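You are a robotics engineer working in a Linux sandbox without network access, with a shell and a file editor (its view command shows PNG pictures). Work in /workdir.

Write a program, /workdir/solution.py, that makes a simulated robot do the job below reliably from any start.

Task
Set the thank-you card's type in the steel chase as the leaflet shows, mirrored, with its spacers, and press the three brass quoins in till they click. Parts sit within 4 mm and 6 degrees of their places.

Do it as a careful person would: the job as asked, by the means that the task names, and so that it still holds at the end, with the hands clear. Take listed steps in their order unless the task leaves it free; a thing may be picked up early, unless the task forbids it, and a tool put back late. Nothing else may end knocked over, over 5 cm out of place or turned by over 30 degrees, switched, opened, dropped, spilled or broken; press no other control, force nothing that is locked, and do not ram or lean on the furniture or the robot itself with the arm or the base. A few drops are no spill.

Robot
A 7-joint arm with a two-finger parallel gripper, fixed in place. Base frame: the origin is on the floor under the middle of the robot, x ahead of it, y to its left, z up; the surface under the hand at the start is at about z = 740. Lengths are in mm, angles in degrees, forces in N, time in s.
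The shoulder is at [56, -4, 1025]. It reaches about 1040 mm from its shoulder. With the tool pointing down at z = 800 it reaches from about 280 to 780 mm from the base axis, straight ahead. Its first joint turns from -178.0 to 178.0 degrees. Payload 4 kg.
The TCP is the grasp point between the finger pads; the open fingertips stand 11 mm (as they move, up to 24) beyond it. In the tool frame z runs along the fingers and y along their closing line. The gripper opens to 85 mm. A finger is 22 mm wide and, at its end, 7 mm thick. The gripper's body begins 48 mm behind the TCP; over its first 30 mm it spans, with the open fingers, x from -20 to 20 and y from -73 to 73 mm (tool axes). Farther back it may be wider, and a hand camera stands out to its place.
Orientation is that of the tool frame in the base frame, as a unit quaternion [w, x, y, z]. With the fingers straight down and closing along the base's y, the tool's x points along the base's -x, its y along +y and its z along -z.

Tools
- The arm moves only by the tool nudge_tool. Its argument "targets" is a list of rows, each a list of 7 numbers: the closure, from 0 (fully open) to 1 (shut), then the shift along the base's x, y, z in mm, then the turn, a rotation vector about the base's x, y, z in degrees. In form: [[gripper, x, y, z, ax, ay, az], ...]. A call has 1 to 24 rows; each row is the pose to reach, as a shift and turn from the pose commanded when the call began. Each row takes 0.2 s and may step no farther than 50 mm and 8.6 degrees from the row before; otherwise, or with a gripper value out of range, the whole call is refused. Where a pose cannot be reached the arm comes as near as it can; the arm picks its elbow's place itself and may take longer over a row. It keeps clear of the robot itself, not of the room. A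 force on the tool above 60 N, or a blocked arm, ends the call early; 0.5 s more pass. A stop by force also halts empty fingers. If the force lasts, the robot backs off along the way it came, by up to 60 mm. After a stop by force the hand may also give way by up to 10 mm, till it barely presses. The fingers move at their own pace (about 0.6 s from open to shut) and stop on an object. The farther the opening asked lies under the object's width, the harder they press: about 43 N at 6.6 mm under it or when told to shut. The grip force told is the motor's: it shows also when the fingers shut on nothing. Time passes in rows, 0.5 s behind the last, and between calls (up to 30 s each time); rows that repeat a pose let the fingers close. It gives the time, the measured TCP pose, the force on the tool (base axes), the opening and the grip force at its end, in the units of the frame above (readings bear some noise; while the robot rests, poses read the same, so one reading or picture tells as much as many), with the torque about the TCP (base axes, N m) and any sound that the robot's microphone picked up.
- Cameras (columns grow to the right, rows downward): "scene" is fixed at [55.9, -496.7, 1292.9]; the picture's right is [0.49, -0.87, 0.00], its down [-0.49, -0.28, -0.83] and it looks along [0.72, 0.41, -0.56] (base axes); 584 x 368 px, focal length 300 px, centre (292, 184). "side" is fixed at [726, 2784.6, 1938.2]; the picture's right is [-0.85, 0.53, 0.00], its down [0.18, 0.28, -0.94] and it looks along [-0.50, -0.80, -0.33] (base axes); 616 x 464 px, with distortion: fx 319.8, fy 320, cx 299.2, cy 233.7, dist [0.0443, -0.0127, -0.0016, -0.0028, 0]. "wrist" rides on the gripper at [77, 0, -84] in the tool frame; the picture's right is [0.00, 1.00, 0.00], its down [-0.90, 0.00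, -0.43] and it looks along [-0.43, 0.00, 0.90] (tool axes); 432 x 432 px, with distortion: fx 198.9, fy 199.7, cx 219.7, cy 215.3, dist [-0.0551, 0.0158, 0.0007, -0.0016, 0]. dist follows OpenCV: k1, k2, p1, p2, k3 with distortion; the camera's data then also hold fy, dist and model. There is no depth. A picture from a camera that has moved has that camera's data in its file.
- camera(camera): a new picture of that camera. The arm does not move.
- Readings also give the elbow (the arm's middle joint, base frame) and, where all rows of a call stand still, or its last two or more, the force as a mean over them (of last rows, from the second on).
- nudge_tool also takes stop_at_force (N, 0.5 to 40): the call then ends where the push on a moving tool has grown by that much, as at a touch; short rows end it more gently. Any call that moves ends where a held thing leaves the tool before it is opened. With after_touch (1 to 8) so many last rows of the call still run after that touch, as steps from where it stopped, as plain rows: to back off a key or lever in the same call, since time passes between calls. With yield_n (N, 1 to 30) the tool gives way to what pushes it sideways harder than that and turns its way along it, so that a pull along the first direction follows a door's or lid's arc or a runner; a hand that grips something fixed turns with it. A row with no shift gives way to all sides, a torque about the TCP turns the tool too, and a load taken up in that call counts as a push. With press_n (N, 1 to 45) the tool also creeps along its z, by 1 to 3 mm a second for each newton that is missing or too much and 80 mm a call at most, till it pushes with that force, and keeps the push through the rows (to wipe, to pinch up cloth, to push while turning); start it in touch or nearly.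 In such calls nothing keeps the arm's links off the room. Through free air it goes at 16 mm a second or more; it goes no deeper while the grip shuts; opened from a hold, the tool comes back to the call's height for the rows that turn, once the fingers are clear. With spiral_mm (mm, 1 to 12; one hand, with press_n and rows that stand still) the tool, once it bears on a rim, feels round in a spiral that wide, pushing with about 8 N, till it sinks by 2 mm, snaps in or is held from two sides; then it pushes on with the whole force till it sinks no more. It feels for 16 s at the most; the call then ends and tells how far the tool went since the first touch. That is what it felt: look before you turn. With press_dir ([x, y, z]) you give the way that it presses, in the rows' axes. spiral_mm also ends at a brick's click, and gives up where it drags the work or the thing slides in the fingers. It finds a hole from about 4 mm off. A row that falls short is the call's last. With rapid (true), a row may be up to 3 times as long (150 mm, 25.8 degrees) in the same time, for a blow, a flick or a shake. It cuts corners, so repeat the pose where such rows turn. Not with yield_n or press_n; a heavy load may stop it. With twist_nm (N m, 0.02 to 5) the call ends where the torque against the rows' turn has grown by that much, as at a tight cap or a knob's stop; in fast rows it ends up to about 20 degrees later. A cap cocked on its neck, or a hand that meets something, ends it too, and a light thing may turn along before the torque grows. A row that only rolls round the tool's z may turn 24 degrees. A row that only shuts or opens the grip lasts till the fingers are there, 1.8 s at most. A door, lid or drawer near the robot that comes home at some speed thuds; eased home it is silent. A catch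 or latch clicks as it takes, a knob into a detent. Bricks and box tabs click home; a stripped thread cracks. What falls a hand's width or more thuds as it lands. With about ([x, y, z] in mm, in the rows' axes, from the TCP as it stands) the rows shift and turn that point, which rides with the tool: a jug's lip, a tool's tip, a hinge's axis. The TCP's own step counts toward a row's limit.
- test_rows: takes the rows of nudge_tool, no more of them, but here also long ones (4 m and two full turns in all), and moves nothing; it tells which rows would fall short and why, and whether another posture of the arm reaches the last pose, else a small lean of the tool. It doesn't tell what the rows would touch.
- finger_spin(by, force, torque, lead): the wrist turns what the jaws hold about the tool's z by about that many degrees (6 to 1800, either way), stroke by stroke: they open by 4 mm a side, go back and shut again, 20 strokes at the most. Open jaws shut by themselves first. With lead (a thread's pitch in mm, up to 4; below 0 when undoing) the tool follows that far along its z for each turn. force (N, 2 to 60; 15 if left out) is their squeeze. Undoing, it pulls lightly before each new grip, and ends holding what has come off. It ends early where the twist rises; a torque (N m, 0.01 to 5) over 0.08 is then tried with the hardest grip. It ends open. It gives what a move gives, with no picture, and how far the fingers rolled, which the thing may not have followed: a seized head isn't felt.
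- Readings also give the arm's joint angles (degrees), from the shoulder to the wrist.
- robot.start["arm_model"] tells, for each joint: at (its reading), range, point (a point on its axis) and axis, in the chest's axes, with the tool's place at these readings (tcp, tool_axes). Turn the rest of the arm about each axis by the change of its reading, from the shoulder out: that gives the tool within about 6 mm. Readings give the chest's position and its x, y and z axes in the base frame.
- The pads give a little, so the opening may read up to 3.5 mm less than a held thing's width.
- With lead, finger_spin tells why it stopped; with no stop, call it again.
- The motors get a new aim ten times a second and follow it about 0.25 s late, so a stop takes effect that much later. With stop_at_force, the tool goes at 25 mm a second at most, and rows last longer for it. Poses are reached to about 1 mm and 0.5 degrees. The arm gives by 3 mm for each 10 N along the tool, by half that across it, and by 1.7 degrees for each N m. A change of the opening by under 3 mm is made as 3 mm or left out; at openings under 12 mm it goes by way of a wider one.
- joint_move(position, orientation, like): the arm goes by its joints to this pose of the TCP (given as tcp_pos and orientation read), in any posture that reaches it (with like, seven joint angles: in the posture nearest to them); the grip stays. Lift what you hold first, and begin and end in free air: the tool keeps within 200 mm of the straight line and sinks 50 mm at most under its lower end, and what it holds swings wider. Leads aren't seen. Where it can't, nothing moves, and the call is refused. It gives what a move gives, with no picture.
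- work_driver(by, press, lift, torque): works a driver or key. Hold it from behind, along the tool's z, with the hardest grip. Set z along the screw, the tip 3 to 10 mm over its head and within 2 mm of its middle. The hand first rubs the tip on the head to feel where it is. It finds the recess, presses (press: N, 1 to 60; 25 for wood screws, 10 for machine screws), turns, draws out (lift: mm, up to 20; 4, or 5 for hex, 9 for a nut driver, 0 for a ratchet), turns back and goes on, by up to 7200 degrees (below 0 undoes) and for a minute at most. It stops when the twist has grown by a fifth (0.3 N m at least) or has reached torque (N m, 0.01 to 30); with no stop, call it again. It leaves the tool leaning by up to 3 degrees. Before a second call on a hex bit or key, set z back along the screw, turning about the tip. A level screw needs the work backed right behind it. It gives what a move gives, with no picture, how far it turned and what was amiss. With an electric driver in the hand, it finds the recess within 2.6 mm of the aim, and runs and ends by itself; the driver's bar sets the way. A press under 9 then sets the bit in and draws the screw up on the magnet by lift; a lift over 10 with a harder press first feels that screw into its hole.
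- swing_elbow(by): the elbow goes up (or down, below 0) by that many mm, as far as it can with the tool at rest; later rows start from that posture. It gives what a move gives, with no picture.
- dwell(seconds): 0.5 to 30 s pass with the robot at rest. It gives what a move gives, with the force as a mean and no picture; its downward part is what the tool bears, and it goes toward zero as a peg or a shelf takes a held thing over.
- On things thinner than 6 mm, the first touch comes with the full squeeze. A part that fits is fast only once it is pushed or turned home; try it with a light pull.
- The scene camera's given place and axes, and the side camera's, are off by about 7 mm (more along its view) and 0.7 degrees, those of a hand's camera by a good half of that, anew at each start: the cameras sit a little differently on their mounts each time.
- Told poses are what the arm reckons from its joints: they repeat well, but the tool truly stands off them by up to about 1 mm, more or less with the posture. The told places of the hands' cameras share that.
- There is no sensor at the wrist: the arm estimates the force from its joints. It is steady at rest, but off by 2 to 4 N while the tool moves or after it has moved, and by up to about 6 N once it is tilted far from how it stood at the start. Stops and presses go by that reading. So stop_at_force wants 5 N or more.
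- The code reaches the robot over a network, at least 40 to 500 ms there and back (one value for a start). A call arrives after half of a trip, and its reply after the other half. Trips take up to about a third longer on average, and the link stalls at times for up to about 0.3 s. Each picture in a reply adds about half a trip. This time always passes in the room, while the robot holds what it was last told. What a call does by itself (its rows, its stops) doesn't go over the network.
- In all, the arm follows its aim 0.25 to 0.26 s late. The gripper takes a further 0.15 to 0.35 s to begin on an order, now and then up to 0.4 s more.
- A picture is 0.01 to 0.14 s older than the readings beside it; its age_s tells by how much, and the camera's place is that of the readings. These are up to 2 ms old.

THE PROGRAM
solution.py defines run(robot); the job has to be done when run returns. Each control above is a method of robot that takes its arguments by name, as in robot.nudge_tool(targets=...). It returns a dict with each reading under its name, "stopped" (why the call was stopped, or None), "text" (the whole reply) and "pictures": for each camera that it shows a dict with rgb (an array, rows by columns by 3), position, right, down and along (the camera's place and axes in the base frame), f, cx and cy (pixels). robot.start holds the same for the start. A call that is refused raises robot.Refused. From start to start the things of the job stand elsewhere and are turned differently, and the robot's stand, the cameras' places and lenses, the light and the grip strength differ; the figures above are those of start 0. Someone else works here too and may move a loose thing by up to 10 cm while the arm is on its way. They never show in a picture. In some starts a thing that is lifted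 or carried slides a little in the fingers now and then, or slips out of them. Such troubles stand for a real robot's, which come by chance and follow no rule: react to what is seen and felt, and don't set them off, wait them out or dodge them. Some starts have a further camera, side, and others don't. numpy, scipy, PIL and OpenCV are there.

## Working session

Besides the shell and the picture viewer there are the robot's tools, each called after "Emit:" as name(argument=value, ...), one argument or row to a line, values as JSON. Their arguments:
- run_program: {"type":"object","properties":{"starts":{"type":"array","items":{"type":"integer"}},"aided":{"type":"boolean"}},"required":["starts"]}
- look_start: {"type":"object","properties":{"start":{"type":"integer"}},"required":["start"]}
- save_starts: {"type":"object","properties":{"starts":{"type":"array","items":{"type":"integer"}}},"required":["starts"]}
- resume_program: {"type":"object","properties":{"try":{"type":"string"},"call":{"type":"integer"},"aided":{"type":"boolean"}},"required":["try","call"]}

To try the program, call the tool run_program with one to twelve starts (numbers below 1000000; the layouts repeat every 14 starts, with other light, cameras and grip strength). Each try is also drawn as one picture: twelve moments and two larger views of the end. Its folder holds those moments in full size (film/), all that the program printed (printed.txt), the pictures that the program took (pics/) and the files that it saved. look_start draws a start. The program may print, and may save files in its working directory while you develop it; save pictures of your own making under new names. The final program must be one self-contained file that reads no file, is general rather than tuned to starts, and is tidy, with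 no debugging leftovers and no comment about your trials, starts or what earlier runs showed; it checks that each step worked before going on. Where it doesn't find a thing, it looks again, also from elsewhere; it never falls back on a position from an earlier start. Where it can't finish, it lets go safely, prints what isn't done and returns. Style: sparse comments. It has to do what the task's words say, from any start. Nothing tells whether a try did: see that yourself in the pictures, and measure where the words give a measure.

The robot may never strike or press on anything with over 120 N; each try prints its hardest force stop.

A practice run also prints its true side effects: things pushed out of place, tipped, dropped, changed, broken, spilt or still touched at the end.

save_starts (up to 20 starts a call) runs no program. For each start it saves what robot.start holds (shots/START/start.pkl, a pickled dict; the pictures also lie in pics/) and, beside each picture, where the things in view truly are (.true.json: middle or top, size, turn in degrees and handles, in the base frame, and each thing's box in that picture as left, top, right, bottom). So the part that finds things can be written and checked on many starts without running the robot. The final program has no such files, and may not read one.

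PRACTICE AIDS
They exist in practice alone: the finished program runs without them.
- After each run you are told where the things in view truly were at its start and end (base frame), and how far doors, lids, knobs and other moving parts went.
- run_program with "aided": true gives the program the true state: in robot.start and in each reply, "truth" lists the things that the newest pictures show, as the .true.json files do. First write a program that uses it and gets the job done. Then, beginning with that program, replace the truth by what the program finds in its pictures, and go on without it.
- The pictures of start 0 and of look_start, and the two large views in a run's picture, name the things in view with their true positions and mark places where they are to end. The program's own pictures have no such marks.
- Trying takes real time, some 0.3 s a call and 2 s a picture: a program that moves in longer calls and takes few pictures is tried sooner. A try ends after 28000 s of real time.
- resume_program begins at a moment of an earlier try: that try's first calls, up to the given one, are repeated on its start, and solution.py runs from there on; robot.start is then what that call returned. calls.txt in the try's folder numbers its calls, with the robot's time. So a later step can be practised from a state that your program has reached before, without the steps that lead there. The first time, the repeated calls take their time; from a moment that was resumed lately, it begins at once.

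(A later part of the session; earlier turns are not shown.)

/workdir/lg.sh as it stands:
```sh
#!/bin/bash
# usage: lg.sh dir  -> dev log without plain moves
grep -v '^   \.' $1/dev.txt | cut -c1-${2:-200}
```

```bash
cd /workdir && cat src/a_model.py src/d_bench.py
```

```text
"""Sets the thank-you card's type in the chase and locks it with the three quoins.

Lengths are in mm, angles in degrees. A part's frame has its origin under its middle and z up.
The chase's frame has x to the right and y up as in the leaflet's view from above.
"""
import time
from contextlib import suppress
from dataclasses import dataclass
from functools import cached_property, lru_cache
from itertools import combinations, product

import cv2
import numpy as np
from scipy.optimize import least_squares
from scipy.spatial.transform import Rotation

UP = np.array([0.0, 0.0, 1.0])


def turn(axis, degrees):
    return Rotation.from_euler(axis, degrees, degrees=True).as_matrix()


def wrap(angle, period=360):
    return (angle + period / 2) % period - period / 2


def along(heading):
    return np.array([np.cos(np.radians(heading)), np.sin(np.radians(heading)), 0.0])


def frame(origin=(0, 0, 0), rotation=None):
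    m = np.eye(4)
    m[:3, 3] = origin
    if rotation is not None:
        m[:3, :3] = rotation
    return m


def flat(x, y, z, yaw):
    return frame((x, y, z), turn("z", yaw))


def apply(m, points):
    return np.asarray(points, float) @ m[:3, :3].T + m[:3, 3]


def inverse(m):
    return np.linalg.inv(m)


def yaw_of(m):
    return np.degrees(np.arctan2(m[1, 0], m[0, 0]))


def shifted(pose, shift):
    return frame(pose[:3, 3] + shift, pose[:3, :3])


def apart(a, b):
    """The distance of two points, seen from above."""
    return float(np.hypot(*(a[:2] - b[:2])))


def grid(xs, ys, zs):
    return np.stack(np.meshgrid(xs, ys, zs, indexing="ij"), -1).reshape(-1, 3).astype(float)


# ---------------------------------------------------------------- the parts and the form

def rectangle(length, width):
    return turned([(length / 2, -width / 2), (length / 2, width / 2)])


def arc(x, y, radius, start, end):
    return [(x + radius * np.cos(a), y + radius * np.sin(a)) for a in np.radians(np.linspace(start, end, 7))]


def mirrored(half):
    return half + [(-x, y) for x, y in half[::-1]]


def turned(half):
    return half + [(-x, -y) for x, y in half]


@dataclass(frozen=True, eq=False)
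class Kind:
    name: str
    family: str
    stuff: str
    size: tuple
    period: int = 180   # the part looks the same after this turn
    marks: tuple = ()   # outline of the glyph or knob, then of its hole
    mark_height: float = 0.0

    @property
    def height(self):
        return max(self.size[2], self.mark_height)


def type_block(name, width, period, *marks):
    return Kind(name, "type", "pale wood", (width, 42.0, 22.0), period, marks, 23.0)


TYPE = {kind.name: kind for kind in (
    type_block("T", 27, 360, mirrored([(3.5, -17.5), (3.5, 11), (11.3, 11), (11.3, 17.5)])),
    type_block("H", 32, 180, turned([(6.6, -3.2), (6.6, -17.5), (13.6, -17.5), (13.6, 17.5), (6.6, 17.5), (6.6, 3.2)])),
    type_block("A", 33, 360, mirrored([(5.9, -10.2), (8.1, -17.5), (14.7, -17.5), (4, 17.5)]),
               [(3.7, -3.7), (0, 8), (-3.7, -3.7)]),
    type_block("N", 30, 180, turned([(6, 3.2), (6, -17.5), (12.8, -17.5), (12.8, 17.5), (5.4, 17.5)])),
    type_block("K", 28, 360, [(5, -17.5), (12, -17.5), (12, 17.5), (5, 17.5), (5, 6.5), (-3.5, 17.5), (-12, 17.5),
                              (-1.3, 3.3), (-11.8, -17.5), (-4.2, -17.5), (3.4, -3.2), (5, -5.3)]),
    type_block("Y", 32, 360, mirrored([(3.5, -17.5), (3.5, -2.7), (14.4, 17.5), (7, 17.5), (0.1, 5.3)])),
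    type_block("O", 31, 180, turned(arc(0, 4.4, 13.1, 0, 180)), turned(arc(0, 4.4, 6.4, 0, 180))),
    type_block("U", 29, 360, arc(0, -5.1, 12.4, 180, 360) + [(12.4, 17.5), (5.4, 17.5)]
               + arc(0, -5.2, 5.4, 360, 180) + [(-5.4, 17.5), (-12.4, 17.5)]),
    type_block("heart", 29, 360, mirrored([(0.1, -10.3), (7.7, -3), (11.6, 2), (12, 6), (10, 9.4), (6.5, 10.9),
                                           (3, 10), (0.1, 7.4)])),
)}
WIDE_DARK = Kind("wide dark spacer", "spacer", "dark wood", (166.0, 25.0, 15.0))
NARROW_DARK = Kind("narrow dark spacer", "spacer", "dark wood", (166.0, 17.0, 15.0))
WIDE_PALE = Kind("wide pale spacer", "spacer", "pale wood", (151.0, 34.0, 15.0))
NARROW_PALE = Kind("narrow pale spacer", "spacer", "pale wood", (151.0, 17.0, 15.0))
KNOB = (28.0, 12.0)
QUOIN = Kind("quoin", "quoin", "brass", (56.0, 22.0, 15.0), 180, (rectangle(*KNOB),), 23.0)
SPACERS = (WIDE_DARK, NARROW_DARK, WIDE_PALE, NARROW_PALE)

FLOOR, RIM, TYPE_TOP = 4.0, 19.0, 27.0
OUTER = (126.8, 106.6)
CHASE = Kind("chase", "chase", "steel", (2 * OUTER[0], 2 * OUTER[1], RIM + 2))
LEFT, RIGHT, TOP, BOTTOM = -104.8, 103.0, 84.7, -82.6
NOTCH_DEPTH, NOTCH_HALF = 8.6, 28.5
FOOT_NOTCHES, SIDE_NOTCH = (-44.0, 36.2), 1.05
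POCKET = ([(LEFT, TOP), (LEFT, BOTTOM)]
          + [(x + s * NOTCH_HALF, BOTTOM - d * NOTCH_DEPTH) for x in FOOT_NOTCHES
             for s, d in ((-1, 0), (-1, 1), (1, 1), (1, 0))]
          + [(RIGHT, BOTTOM)]
          + [(RIGHT + d * NOTCH_DEPTH, SIDE_NOTCH + s * NOTCH_HALF) for s, d in ((-1, 0), (-1, 1), (1, 1), (1, 0))]
          + [(RIGHT, TOP)])
HOLLOWS = ([(LEFT, RIGHT, BOTTOM, TOP), (0, RIGHT + NOTCH_DEPTH, SIDE_NOTCH - NOTCH_HALF, SIDE_NOTCH + NOTCH_HALF)]
           + [(x - NOTCH_HALF, x + NOTCH_HALF, BOTTOM - NOTCH_DEPTH, 0) for x in FOOT_NOTCHES])


def gap_to_box(points, half):
    """Horizontal distance from a rectangle round the origin, below 0 inside."""
    q = np.abs(points[..., :2]) - half
    return np.linalg.norm(np.maximum(q, 0), axis=-1) + np.minimum(q.max(-1), 0)


def depth_in_pocket(points):
    """How far points in the chase's frame lie inside its walls."""
    return np.max([-gap_to_box(points[..., :2] - [(a + b) / 2, (c + d) / 2], [(b - a) / 2, (d - c) / 2])
                   for a, b, c, d in HOLLOWS], 0)


@dataclass(eq=False)
class Slot:
    kind: Kind
    x: float
    y: float
    yaw: float = 0.0
    beside_type: bool = False   # a finger has to fit between this spacer and the taller type

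    @property
    def pose(self):
        return flat(self.x, self.y, FLOOR, self.yaw)

    @property
    def outward(self):
        """From the type towards the quoins, across this part."""
        return along(self.yaw - 90)

    def error(self, pose):
        """A pose in the chase as a shift and a turn from this place."""
        return pose[:3, 3] - self.pose[:3, 3], wrap(yaw_of(pose) - self.yaw, self.kind.period)


def line_of_type(names, y):
    """A line is given as it prints, and is set from right to left."""
    slots, x = [], -79.5
    for name in names[::-1]:
        width = TYPE[name].size[0] + 0.2
        slots.append(Slot(TYPE[name], x + width / 2, y))
        x += width
    return slots


FORM = ([Slot(WIDE_DARK, -92.1, 1.05, 90), Slot(WIDE_PALE, -4.0, 67.5)]
        + line_of_type("THANK", 29.3)
        + [Slot(NARROW_PALE, -4.0, -0.4, beside_type=True)]
        + line_of_type(["heart", "Y", "O", "U", "heart"], -30.1)
        + [Slot(NARROW_PALE, -4.0, -59.8, beside_type=True), Slot(NARROW_DARK, 80.3, 1.05, 90, beside_type=True)]
        + [Slot(QUOIN, x, -79.9) for x in FOOT_NOTCHES] + [Slot(QUOIN, 100.3, SIDE_NOTCH, 90)])


@dataclass(eq=False)
class Part:
    kind: Kind
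    pose: np.ndarray
    score: float = 0.0
    distance: float = 0.0   # from the camera that saw it
    askew: bool = False     # not known to stand upright on the mat or the chase's floor

    @cached_property
    def corners(self):
        length, width, height = self.kind.size
        return apply(self.pose, grid([-length / 2, length / 2], [-width / 2, width / 2], [0, height]))

    @cached_property
    def at(self):
        return self.corners.mean(0)

    @property
    def tilt(self):
        return np.degrees(np.arccos(np.clip(self.pose[2, 2], -1, 1)))

    @property
    def top(self):
        return max(self.corners[:, 2].max(), apply(self.pose, self.kind.height * UP)[2])

    @cached_property
    def box(self):
        """The part as it lies, on whichever face: a level frame under its middle, and its extents there."""
        x, y, _ = self.pose[:3, int(abs(self.pose[2, 0]) > 0.7)]
        base = flat(*self.at[:2], self.corners[:, 2].min(), np.degrees(np.arctan2(y, x)))
        return base, np.ptp(apply(inverse(base), self.corners), axis=0)

    def gap_to(self, points):
        base, size = self.box
        return gap_to_box((points - base[:3, 3]) @ base[:3, :3], size[:2] / 2)

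    def moved(self, by):
        return Part(self.kind, by @ self.pose, self.score, self.distance, self.askew)


def on_its_side(spacer):
    _, width, height = spacer.kind.size
    return Part(spacer.kind, spacer.pose @ frame((0, height / 2, width / 2), turn("x", 90)), askew=True)
# ---------------------------------------------------------------- what is known of the table

TABLE = 740.0


class Bench:
    def __init__(self):
        self.table = TABLE
        self.chase = self.mat = None
        self.loose = []     # parts on the mat, or in the chase but not in their places
        self.placed = {}    # slot: part
        self.spots = []     # blobs that no known part explains

    def local(self, pose):
        return inverse(self.chase) @ pose

    def to_chase(self, points):
        return gap_to_box(apply(inverse(self.chase), points), OUTER)

    def in_pocket(self, points):
        return depth_in_pocket(apply(inverse(self.chase), points))

    def levels(self, point):
        """The heights on which a part may lie near a point."""
        return self.table + np.array([0, FLOOR, RIM, TYPE_TOP] if self.to_chase(point) < 20 else [0])

    @property
    def parts(self):
        return [*self.loose, *self.placed.values()]

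    def top_at(self, points):
        """The height of what is known to be at some places, or close beside them."""
        tops = [self.table + RIM * (self.to_chase(points) < 4) - (RIM - FLOOR) * (self.in_pocket(points) > 4)]
        tops += [part.top * (part.gap_to(points) < 4) for part in self.parts]
        return np.where(self.mat.holds(points), np.max(tops, 0), self.table + 100)

    def could_rest(self, part):
        """Whether something is there to bear a part at its height."""
        tops = [*self.levels(part.at), *(p.top for p in self.parts if p.gap_to(part.at) < 15)]
        return self.table - 4 < part.corners[:, 2].min() < max(tops) + 7

    def missing(self, kind):
        return sum(s.kind is kind for s in FORM) - sum(p.kind is kind for p in self.parts)

    def move_chase(self, pose):
        """Whatever lies in the chase goes with it."""
        by = pose @ inverse(self.chase)
        if np.abs(apply(by, self.chase[:3, 3]) - self.chase[:3, 3]).max() > 2 or abs(yaw_of(by)) > 1:
            self.loose = [p.moved(by) if self.to_chase(p.at) < 0 else p for p in self.loose]
            self.mat.discount([Part(CHASE, pose)])
        self.placed = {slot: p.moved(by) for slot, p in self.placed.items()}
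        self.chase = pose

    def replace(self, old, new):
        self.loose = [p for p in self.loose if p is not old] + ([new] if new else [])

    def doubt(self, part):
        """The part may no longer be where it was."""
        self.replace(part, None)
        self.spots.append(np.array([*part.at[:2], self.table + 15]))

    def tidy_spots(self):
        self.spots = [s for s in self.spots if all(p.gap_to(s) > 14 for p in self.loose)]

    def take_stock(self, view, in_chase=False):
        """Brings the loose parts and the spots up to date."""
        self.mat.add(view)
        found, spots = find_parts(view, self.table, lambda p: self.mat.holds(p) & (self.to_chase(p) > 6), self.loose)
        if in_chase:
            cover = view.cover(self.placed.values())
            inner = find_parts(view, self.table + FLOOR, lambda p: (self.to_chase(p) < 12) & view.sees(p, cover),
                               self.loose, on_mat=False)
            inner = [p for p in inner[0] if self.in_pocket(p.corners).min() > -2.5], inner[1]
            found, spots = found + inner[0], spots + inner[1]

        def gone(point):
            pixels = view.project(point + grid([-4, 0, 4], [-4, 0, 4], [0]))
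            bare = view.read("warm", pixels) < 0.05 if self.to_chase(point) < 0 else is_mat(view, pixels)
            return np.linalg.norm(point - view.eye) < 400 and (view.read("clear", pixels) > 0).all() and bare.all()

        def merit(part):
            return part.score - part.distance / 2000

        self.loose = [p for p in self.loose if not (gone(p.at) and gone(p.at + 0.3 * (p.corners[0] - p.at)))]
        for part in found:
            rivals = [p for p in self.loose if p.gap_to(part.at) < 5 or part.gap_to(p.at) < 5]
            if part.distance < 260 or all(merit(p) < merit(part) for p in rivals):
                self.loose = [p for p in self.loose if p not in rivals] + [part]
                twins = [p for p in self.loose if p.kind is part.kind and p is not part]
                if self.missing(part.kind) < 0 and twins and part.distance < 300:
                    self.doubt(max(twins, key=lambda p: p.distance))
        self.spots = [s for s in self.spots if not gone(s) and all(apart(s, new) > 15 for new in spots)] + spots
        self.tidy_spots()
        self.mat.discount(found)

    def to_tall(self, points):
        return self.mat.read(self.mat.to_tall, points[points[:, 2] < self.table + 280]).min(initial=100)

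    def room(self, points, but=None):
        """The least horizontal gap between points and whatever stands as high as they do."""
        z, to_chase = points[:, 2], self.to_chase(points)
        if (z < self.table + 1 + FLOOR * (to_chase < 0)).any():
            return -np.inf
        gaps = [self.to_tall(points)]
        low = z < self.table + 60
        if not low.any():
            return gaps[0]
        points, z, to_chase = points[low], z[low], to_chase[low]
        gaps.append(np.maximum(to_chase, self.in_pocket(points))[z < self.table + RIM + 1].min(initial=100))
        middle = points.mean(0)
        for part in self.parts:
            if part is not but and apart(part.at, middle) < 260:
                gaps.append(part.gap_to(points[z < part.top + 1]).min(initial=100))
        for spot in self.spots:
            if but is None or but.gap_to(spot) > 30:
                gaps.append(np.linalg.norm(points[z < self.table + 25, :2] - spot[:2], axis=1).min(initial=120) - 20)
        return min(gaps)

    def passing_cost(self, pose, held):
        """Routes keep away from the tall things, and carry a part over bare mat rather than over others."""
        if self.mat is None:
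            return max(0.0, np.hypot(*pose[:2, 3]) - 680) / 20
        cost = max(0.0, 30 - self.to_tall(apply(pose, hand_shape(OPEN)))) / 2
        if held:
            corners = held.moved(pose).corners
            points = np.array([corners[:4].mean(0), corners.mean(0), corners[4:].mean(0)])
            cost += 1.5 * (self.to_chase(points).min() < 15) + 3 * (self.mat.read(self.mat.inside, points).min() < 30)
            cost += 6 * any(p.gap_to(points).min() < 25 for p in self.placed.values())
            cost += 1.5 * any(p.gap_to(points).min() < 25 for p in self.loose)
        return cost
```

```bash
cd /workdir && ./lg.sh runs/023_start27 200 | grep -n -m1 -B45 -A25 "no hold on the A"
```

```text
153-examine [444.  76.] 13 ['O(532,106,2;0.99)'] spots [[440 78] [446 51]]
154-examine [446.  51.] 13 ['O(532,105,2;0.98)'] spots [[439 77] [440 52]]
155-examine [440.  52.] 13 ['O(532,105,2;0.98)'] spots [[440 52] [440 75]]
156-examine [440.  75.] 13 ['O(532,105,2;0.98)'] spots [[440 52] [446 78]]
157-examine [446.  78.] 14 ['O(532,105,2;0.98)', 'A(439,77,-135;0.90)'] spots 
158-grasp A [439.4 77.08] -135.37 tilt 0 score 0.9 exact False cost 33.55 tilt 0 roll -86.85 skew -30 w 33 open 75.25 room 8.85
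159-   refit A [1.5 -0.5] -4.07 1 0.29 0.55
160-examine [443.  78.] 13 ['O(532,106,2;0.99)'] spots [[444 76]]
161-examine [444.  76.] 13 ['O(532,106,2;0.99)'] spots [[440 78] [447 51]]
162-examine [447.  51.] 13 ['O(531,106,2;0.98)'] spots [[439 78] [438 52]]
163-examine [438.  52.] 13 ['O(532,105,2;0.98)'] spots [[438 52] [440 75]]
164-examine [440.  75.] 13 ['O(532,105,2;0.98)'] spots [[438 52] [446 78]]
165-examine [446.  78.] 14 ['O(532,105,2;0.98)', 'A(439,77,-135;0.88)'] spots 
166-grasp A [439.46 77.08] -135.47 tilt 0 score 0.88 exact False cost 33.56 tilt 0 roll -86.95 skew -30 w 33 open 75.25 room 8.93
167-   refit A [1.28 -1.78] -3.32 1 0.29 0.6
168-examine [443.  78.] 13 ['O(532,106,2;0.99)'] spots [[444 76]]
169-examine [444.  76.] 13 ['O(532,106,2;0.99)'] spots [[440 78] [447 51]]
170-examine [447.  51.] 13 ['O(532,105,2;0.98)'] spots [[439 77] [440 52]]
171-examine [440.  52.] 13 ['O(532,105,2;0.98)'] spots [[440 52] [440 75]]
172-examine [440.  75.] 13 ['O(532,105,2;0.98)'] spots [[440 52] [445 78]]
173-examine [445.  78.] 14 ['O(532,105,2;0.98)', 'A(439,77,-135;0.90)'] spots 
174-grasp A [439.35 77.35] -135.16 tilt 0 score 0.9 exact False cost 33.41 tilt 15 roll -57.27 skew 0 w 33 open 47 room 4.22
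175-   refit A [3.2 5.89] 172.83 1 0.62 0.24
176-examine [438.  76.] 13 ['O(532,106,2;0.98)'] spots [[444 76]]
177-examine [444.  76.] 13 ['O(532,106,2;0.98)'] spots [[440 78]]
178-examine [440.  78.] 13 ['O(532,105,2;0.98)'] spots [[439 77] [440 52]]
179-examine [440.  52.] 13 ['O(532,105,2;0.98)'] spots [[440 52] [440 75]]
180-examine [440.  75.] 13 ['O(532,105,2;0.98)'] spots [[440 52] [445 78]]
181-examine [445.  78.] 14 ['O(532,105,2;0.98)', 'A(439,77,-136;0.85)'] spots 
182-grasp A [439.03 77.05] -136.06 tilt 0 score 0.85 exact False cost 33.21 tilt 15 roll -58.14 skew 0 w 33 open 47 room 4.35
183-   refit A [2.84 6.09] 173.45 1 0.62 0.24
184-examine [439.  76.] 13 ['O(532,106,2;0.98)'] spots [[444 76]]
185-examine [444.  76.] 13 ['O(532,106,2;0.98)'] spots [[440 78] [447 51]]
186-examine [447.  51.] 13 ['O(532,105,2;0.98)'] spots [[439 77] [440 52]]
187-examine [440.  52.] 13 ['O(532,105,2;0.98)'] spots [[440 52] [440 75]]
188-examine [440.  75.] 13 ['O(532,105,2;0.98)'] spots [[440 52] [446 78]]
189-examine [446.  78.] 14 ['O(532,105,2;0.98)', 'A(439,77,-134;0.88)'] spots 
190-grasp A [439.38 77.45] -134.26 tilt 0 score 0.88 exact False cost 33.46 tilt 0 roll -85.79 skew -30 w 33 open 75.25 room 8.32
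191-   refit A [1.52 -1.8] -3.23 1 0.23 0.62
192-examine [443.  77.] 13 ['O(532,105,2;0.99)'] spots [[444 76]]
193-examine [444.  76.] 13 ['O(532,105,2;0.99)'] spots [[440 78] [446 51]]
194-examine [446.  51.] 13 ['O(532,106,2;0.98)'] spots [[439 77] [439 52]]
195-examine [439.  52.] 13 ['O(532,106,2;0.98)'] spots [[439 52] [440 76]]
196-examine [440.  76.] 13 ['O(532,106,2;0.98)'] spots [[439 52] [445 79]]
197-examine [445.  79.] 14 ['O(532,106,2;0.98)', 'A(439,77,-135;0.90)'] spots 
198:SETBACK 717.3 there is no hold on the A
199-grasp A [439.34 77.19] -135.35 tilt 0 score 0.9 exact False cost 33.55 tilt 0 roll -86.85 skew -30 w 33 open 75.25 room 8.96
200-   refit A [1.39 -1.54] -3.3 1 0.29 0.6
201-examine [443.  78.] 13 ['O(532,105,2;0.99)'] spots [[443 76]]
202-examine [443.  76.] 13 ['O(532,105,2;0.99)'] spots [[440 78] [446 51]]
203-examine [446.  51.] 13 ['O(532,105,2;0.98)'] spots [[439 78] [440 52]]
204-examine [440.  52.] 13 ['O(532,105,2;0.98)'] spots [[440 52] [439 75]]
205-examine [439.  75.] 13 ['O(532,105,2;0.98)'] spots [[440 52] [446 78]]
206-examine [446.  78.] 14 ['O(532,105,2;0.98)', 'A(439,77,-135;0.87)'] spots 
207-grasp A [439.18 77.07] -135.27 tilt 0 score 0.87 exact False cost 33.54 tilt 0 roll -86.76 skew -30 w 33 open 75.25 room 8.79
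208-   refit A [1.1 -1.1] -3.74 1 0.29 0.58
209-examine [444.  78.] 13 ['O(532,106,2;0.99)'] spots [[443 76]]
210-examine [443.  76.] 13 ['O(532,106,2;0.99)'] spots [[440 78] [447 51]]
211-examine [447.  51.] 13 ['O(532,105,2;0.98)'] spots [[439 78] [440 52]]
212-examine [440.  52.] 13 ['O(532,105,2;0.98)'] spots [[440 52] [440 75]]
213-examine [440.  75.] 13 ['O(532,105,2;0.98)'] spots [[440 52] [445 78]]
214-examine [445.  78.] 14 ['O(532,105,2;0.98)', 'A(439,77,-135;0.86)'] spots 
215-grasp A [439.3 77.2] -135.38 tilt 0 score 0.86 exact False cost 33.54 tilt 15 roll -57.47 skew 0 w 33 open 47 room 4.17
216-   refit A [3.16 5.86] 172.77 1 0.62 0.26
217-examine [439.  75.] 13 ['O(532,106,2;0.98)'] spots [[444 76]]
218-examine [444.  76.] 13 ['O(532,106,2;0.98)'] spots [[440 78] [446 51]]
219-examine [446.  51.] 13 ['O(532,106,2;0.98)'] spots [[439 77] [438 52]]
220-examine [438.  52.] 13 ['O(532,106,2;0.98)'] spots [[438 52] [440 75]]
221-examine [440.  75.] 13 ['O(532,106,2;0.98)'] spots [[438 52] [445 78]]
222-examine [445.  78.] 14 ['O(532,106,2;0.98)', 'A(439,77,-134;0.87)'] spots 
223-grasp A [439.5 77.39] -134.07 tilt 0 score 0.87 exact False cost 33.44 tilt 0 roll -85.59 skew -30 w 33 open 75.25 room 8.1
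```

```bash
cd /workdir && ./lg.sh runs/023_start27 170 | sed -n 118,152p; cat pics.py mont.py lg.sh; cat ht.py
```

```text
examine [436. -19.] 13 ['O(532,105,2;0.99)'] spots [[443 76]]
examine [436. -19.] 13 ['O(532,106,2;0.98)'] spots [[439 75]]
examine [436. -19.] 13 ['O(532,106,2;0.98)'] spots [[444 78]]
examine [436. -19.] 13 ['O(532,106,2;0.98)'] spots [[437 67]]
examine [436. -19.] 13 ['O(532,106,2;0.98)'] spots [[445 77]]
   on top A 33 42 0.53 [439.09 74.36] 120 772.46 [-0.64 -0.09]
   contrast [-0.34 0.43 0.84] [1.02 0.92 1.03 0.67 0.84]
   contrast [-0.34 0.43 0.84] [1.29 1.21 1.31 0.84 1.05]
   contrast [0.34 -0.43 -0.84] 
   contrast [0.34 -0.43 -0.84] 
located A [442.86 69.68 763.24] [-0.34 0.43 0.84] low 2.82
grasp A [442.86 69.68] -61.68 tilt 33.12 score 0 exact False cost 34.24 tilt 0 roll -68.89 skew 3.1 w 42 open 58.91 room 100
closed 42 35.2
SETBACK 482.8 the fingers missed the A
examine [443.  70.] 13 ['O(532,106,2;0.98)'] spots [[444 76]]
examine [444.  76.] 13 ['O(532,106,2;0.98)'] spots [[440 78] [447 52]]
examine [447.  52.] 13 ['O(532,105,2;0.98)'] spots [[439 78] [440 53]]
examine [440.  53.] 13 ['O(532,106,2;0.98)'] spots [[440 53] [440 76]]
examine [440.  76.] 13 ['O(532,106,2;0.98)'] spots [[440 53] [445 79]]
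examine [445.  79.] 14 ['O(532,106,2;0.98)', 'A(439,78,-134;0.84)'] spots 
   follow [-0.27 0.9] 0.04 0.94
   measure K 0 0 [-0.28 0.11 0] -0.03 0.99
   measure N 0 0 [0.04 -0.23 0] -0.67 0.99
form checked 
grasp A [439.28 77.6] -133.88 tilt 0 score 0.84 exact False cost 33.13 tilt 0 roll -85.44 skew -30 w 33 open 75.25 room 8.17
   refit A [1.26 -1.53] -4.1 1 0.27 0.6
examine [443.  78.] 13 ['O(532,106,2;0.99)'] spots [[444 76]]
examine [444.  76.] 13 ['O(532,106,2;0.99)'] spots [[440 78]]
examine [440.  78.] 13 ['O(532,105,2;0.98)'] spots [[439 77] [440 52]]
examine [440.  52.] 13 ['O(532,105,2;0.98)'] spots [[440 52] [440 75]]
examine [440.  75.] 13 ['O(532,105,2;0.98)'] spots [[440 52] [446 78]]
examine [446.  78.] 14 ['O(532,105,2;0.98)', 'A(439,77,-135;0.87)'] spots 
grasp A [439.22 77.16] -135.2 tilt 0 score 0.87 exact False cost 33.54 tilt 0 roll -86.7 skew -30 w 33 open 75.25 room 8.81
   refit A [1.42 -0.48] -4.2 1 0.29 0.55
examine [443.  78.] 13 ['O(532,106,2;0.99)'] spots [[444 76]]
import sys,glob,os
def pics(run,t0=0,t1=1e9):
    ts=[float(l.split()[1]) for l in open(f'{run}/calls.txt') if l.split()[3]=='camera']
    fs=sorted((f for f in glob.glob(f'{run}/pics/*_wrist.png') if not os.path.basename(f).startswith('000_')),key=lambda f:int(os.path.basename(f).split('_')[0]))
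    ts=ts[-len(fs):] if len(fs)<len(ts) and len(fs)<600 else ts
    return [f for t,f in zip(ts,fs) if t0<=t<=t1]
if __name__=="__main__": print(*pics(sys.argv[1],float(sys.argv[2]),float(sys.argv[3])))
import sys,cv2,numpy as np
def mont(files,out,cols=3,scale=1.5,rot=False):
    ims=[cv2.imread(f) if isinstance(f,str) else f for f in files]
    ims=[cv2.resize(i[::-1,::-1] if rot else i,None,fx=scale,fy=scale,interpolation=cv2.INTER_CUBIC) for i in ims]
    h=max(i.shape[0] for i in ims); w=max(i.shape[1] for i in ims)
    ims=[cv2.copyMakeBorder(i,0,h-i.shape[0],0,w-i.shape[1],0) for i in ims]
    while len(ims)%cols: ims.append(np.zeros_like(ims[0]))
    cv2.imwrite(out,np.vstack([np.hstack(ims[i:i+cols]) for i in range(0,len(ims),cols)]))
if __name__=='__main__':
    mont(sys.argv[5:],sys.argv[1],int(sys.argv[2]),float(sys.argv[3]),int(sys.argv[4]))
#!/bin/bash
# usage: lg.sh dir  -> dev log without plain moves
grep -v '^   \.' $1/dev.txt | cut -c1-${2:-200}
from hs import *
import pickle
def load_ck(j,run,t):
    cks=[l.split() for l in open(run+'/dev.txt') if '. checkpoint' in l]
    name=[c[2] for c in cks if float(c[3])<=t][-1]
    state,bench,_=S._U(open(f'{run}/{name}.pkl','rb')).load(); j.bench.__dict__.update(bench)
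def case(run,t0,t1,c,kind):
    j=setup(run); load_ck(j,run,t0); fs=pics(run,t0,t1); views=[S.View(geo.load(f),14,j.mount) for f in fs]
    kind=next(s.kind for s in S.FORM if s.kind.name==kind); j.bench.loose=[p for p in j.bench.loose if p.kind is not kind]
    t=time.time(); p=S.locate_on_top(views,np.array(c,float),[kind],j.bench.top_at)
    print(run,len(fs),f'{time.time()-t:.1f}s',p and (np.round(p.at,1),round(S.yaw_of(p.pose)),round(p.tilt),round(p.corners[:,2].min()-j.bench.table),j.bench.could_rest(p)))
    d=S.DEBUG; col=cv2.applyColorMap(np.uint8(np.clip((d['height']-740)*4,0,255)),cv2.COLORMAP_TURBO)*d['raised'][...,None]+(d['known']-740)[...,None]*1.5
    im=views[0].picture['rgb'][...,::-1].copy()
    if p:
        px=views[0].project(p.corners)
        for a in range(8):
            for b in (1,2,4):
                if not a&b: cv2.line(im,np.int32(px[a]).tolist(),np.int32(px[a|b]).tolist(),(255,0,255),1)
    return np.vstack([cv2.resize(np.uint8(np.clip(col,0,255)),(432,432),interpolation=0),im])
if __name__=="__main__":
    cv2.imwrite('/tmp/m.png',np.hstack([case(*a) for a in (('runs/022_start21',847,905,(540,-80),'narrow pale spacer'),('runs/022_start42',992,1017,(470,50),'U'),('runs/022_start27',161,222,(542,-221),'wide dark spacer'),('runs/022_start17',301,345,(452,-22),'A'))]))
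```

```bash
cd /workdir && ./lg.sh runs/023_start17 190 | grep -n -m1 -B30 -A50 "missed the quoin"
```

```text
309-   measure K 0 0 [-0.43 0.6 -0] 0.04 0.96
310-form checked 
311-===== quoin 821.5
312-grasp quoin [668.19 18.02] 9.96 tilt 0 score 0.95 exact True cost 0.74 tilt 0 roll 8.26 skew 0 w 22 open 36 room 75.77
313-   refit quoin [0.01 -0.45] -0.25 1 1 1
314-grasp quoin [668.28 17.58] 9.71 tilt 0 score 0.79 exact True cost 0.41 tilt 0 roll 8.05 skew 0 w 22 open 36 room 75.98
315-closed 22 22.1
316-gripped [-0.14 -0.21] -0.32 0.95
317-DELIBERATE DROP quoin 6
318-SETBACK 836.4 the quoin slipped out
319-examine [493.  59.] 2  spots [[596 69]]
320-examine [493.  59.] 2  spots [[596 57]]
321-examine [493.  59.] 2  spots [[592 65] [576 62]]
322-examine [493.  59.] 2  spots [[592 65] [576 62]]
323-examine [493.  59.] 2  spots [[592 65] [576 62] [601 81]]
324-examine [493.  59.] 2  spots [[592 65] [576 62] [601 81]]
325-examine [576.  62.] 2  spots [[576 62] [599 72]]
326-examine [599.  72.] 2  spots [[598 65] [576 58]]
327-examine [576.  58.] 2  spots [[601 72] [574 61]]
328-examine [574.  61.] 2  spots [[600 77] [574 70]]
329-examine [574.  70.] 2  spots [[574 70] [600 81]]
330-examine [600.  81.] 2  spots [[574 70] [598 71]]
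331-   on top quoin 56 15 0.19 [585.7 73.9] 24 769.41 [0.03 0.22]
332-   contrast [0.4 -0.89 -0.22] 
333-   contrast [0.4 -0.89 -0.22] 
334-   contrast [-0.4 0.89 0.22] [2.64 1.77]
335-   contrast [-0.4 0.89 0.22] [2.64 1.77]
336-located quoin [584.99 76.2 758.67] [-0.4 0.89 0.22] low 5.03
337-grasp quoin [584.99 76.2] 23.83 tilt 77.44 score 0 exact False cost 52.51 tilt 25 roll 105.75 skew 0 w 56 open 70.63 room 33.37
338-closed 56 49.9
339:SETBACK 894.5 the fingers missed the quoin
340-examine [585.  76.] 2  spots [[585 76] [600 72]]
341-examine [600.  72.] 2  spots [[585 76] [596 63] [576 60]]
342-examine [576.  60.] 2  spots [[585 76] [602 70] [574 60]]
343-examine [574.  60.] 2  spots [[603 76] [575 69]]
344-examine [575.  69.] 2  spots [[575 69] [601 80]]
345-examine [601.  80.] 2  spots [[575 69] [599 71]]
346-   on top quoin 56 15 0.18 [585.41 73.88] 24 769.35 [0.1 0.19]
347-   contrast [0.41 -0.89 -0.18] 
348-   contrast [0.41 -0.89 -0.18] 
349-   contrast [-0.41 0.89 0.18] [2.76 1.85]
350-   contrast [-0.41 0.89 0.18] [2.76 1.85]
351-located quoin [585.54 76.14 758.59] [-0.41 0.89 0.18] low 3.28
352-grasp quoin [585.54 76.14] 23.5 tilt 79.45 score 0 exact False cost 54.46 tilt 25 roll 105.43 skew 0 w 56 open 72.05 room 33.42
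353-closed 56 49.6
354-SETBACK 935.6 the fingers missed the quoin
355-examine [586.  76.] 2  spots [[586 76] [600 72]]
356-examine [600.  72.] 2  spots [[586 76] [599 65] [577 60]]
357-examine [577.  60.] 2  spots [[586 76] [603 71] [574 61]]
358-examine [574.  61.] 2  spots [[603 77] [575 69]]
359-examine [575.  69.] 2  spots [[575 69] [602 80]]
360-examine [602.  80.] 2  spots [[575 69] [599 71]]
361-   on top quoin 56 15 0.19 [585.89 73.56] 24 768.8 [0.06 0.05]
362-   contrast [0.41 -0.91 -0.05] [0.05 0.29]
363-   contrast [0.41 -0.91 -0.05] [0.05 0.29]
364-   contrast [-0.41 0.91 0.05] [2.81]
365-   contrast [-0.41 0.91 0.05] [2.81]
366-located quoin [586.21 74.34 757.84] [-0.41 0.91 0.05] low 4.37
367-grasp quoin [586.21 74.34] 23.91 tilt 86.95 score 0 exact False cost 56.38 tilt 35 roll 105.64 skew 0 w 56 open 71.19 room 32.7
368-closed 56 48.8
369-SETBACK 977.3 the fingers missed the quoin
370-examine [586.  74.] 2  spots [[600 71]]
371-examine [600.  71.] 2  spots [[598 63]]
372-examine [598.  63.] 2  spots [[603 70] [575 61]]
373-examine [575.  61.] 2  spots [[575 61] [603 76]]
374-examine [575.  61.] 2  spots [[575 61] [602 79]]
375-examine [575.  61.] 2  spots [[575 61] [600 70]]
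376-   on top quoin 56 15 0.19 [586.73 71.61] 24 768.39 [0.08 0.11]
377-   contrast [0.41 -0.91 -0.11] [0.43]
378-   contrast [0.41 -0.91 -0.11] [0.43]
379-   contrast [-0.41 0.91 0.11] [2.6]
380-   contrast [-0.41 0.91 0.11] [2.6]
381-located quoin [587.07 73.03 757.49] [-0.41 0.91 0.11] low 3
382-grasp quoin [587.07 73.03] -156.25 tilt 83.96 score 0 exact False cost 56.66 tilt 25 roll 106.04 skew 0 w 56 open 71.72 room 31.48
383-closed 56 49.6
384-SETBACK 1019.4 the fingers missed the quoin
385-examine [587.  73.] 2  spots [[601 74]]
386-examine [601.  74.] 2  spots [[602 66] [577 60]]
387-examine [577.  60.] 2  spots [[603 73] [574 63]]
388-examine [574.  63.] 2  spots [[603 79] [575 73]]
389-examine [575.  73.] 2  spots [[575 73] [602 83]]
```

```bash
cd /workdir && python3 mont.py /tmp/m.png 4 1.0 0 $(python3 pics.py runs/023_start27 483 535 | cut -d' ' -f1-8) && python3 mont.py /tmp/m2.png 3 1.2 0 $(python3 pics.py runs/023_start17 895 930 | cut -d' ' -f1-6)
```

```text
(no output)
```

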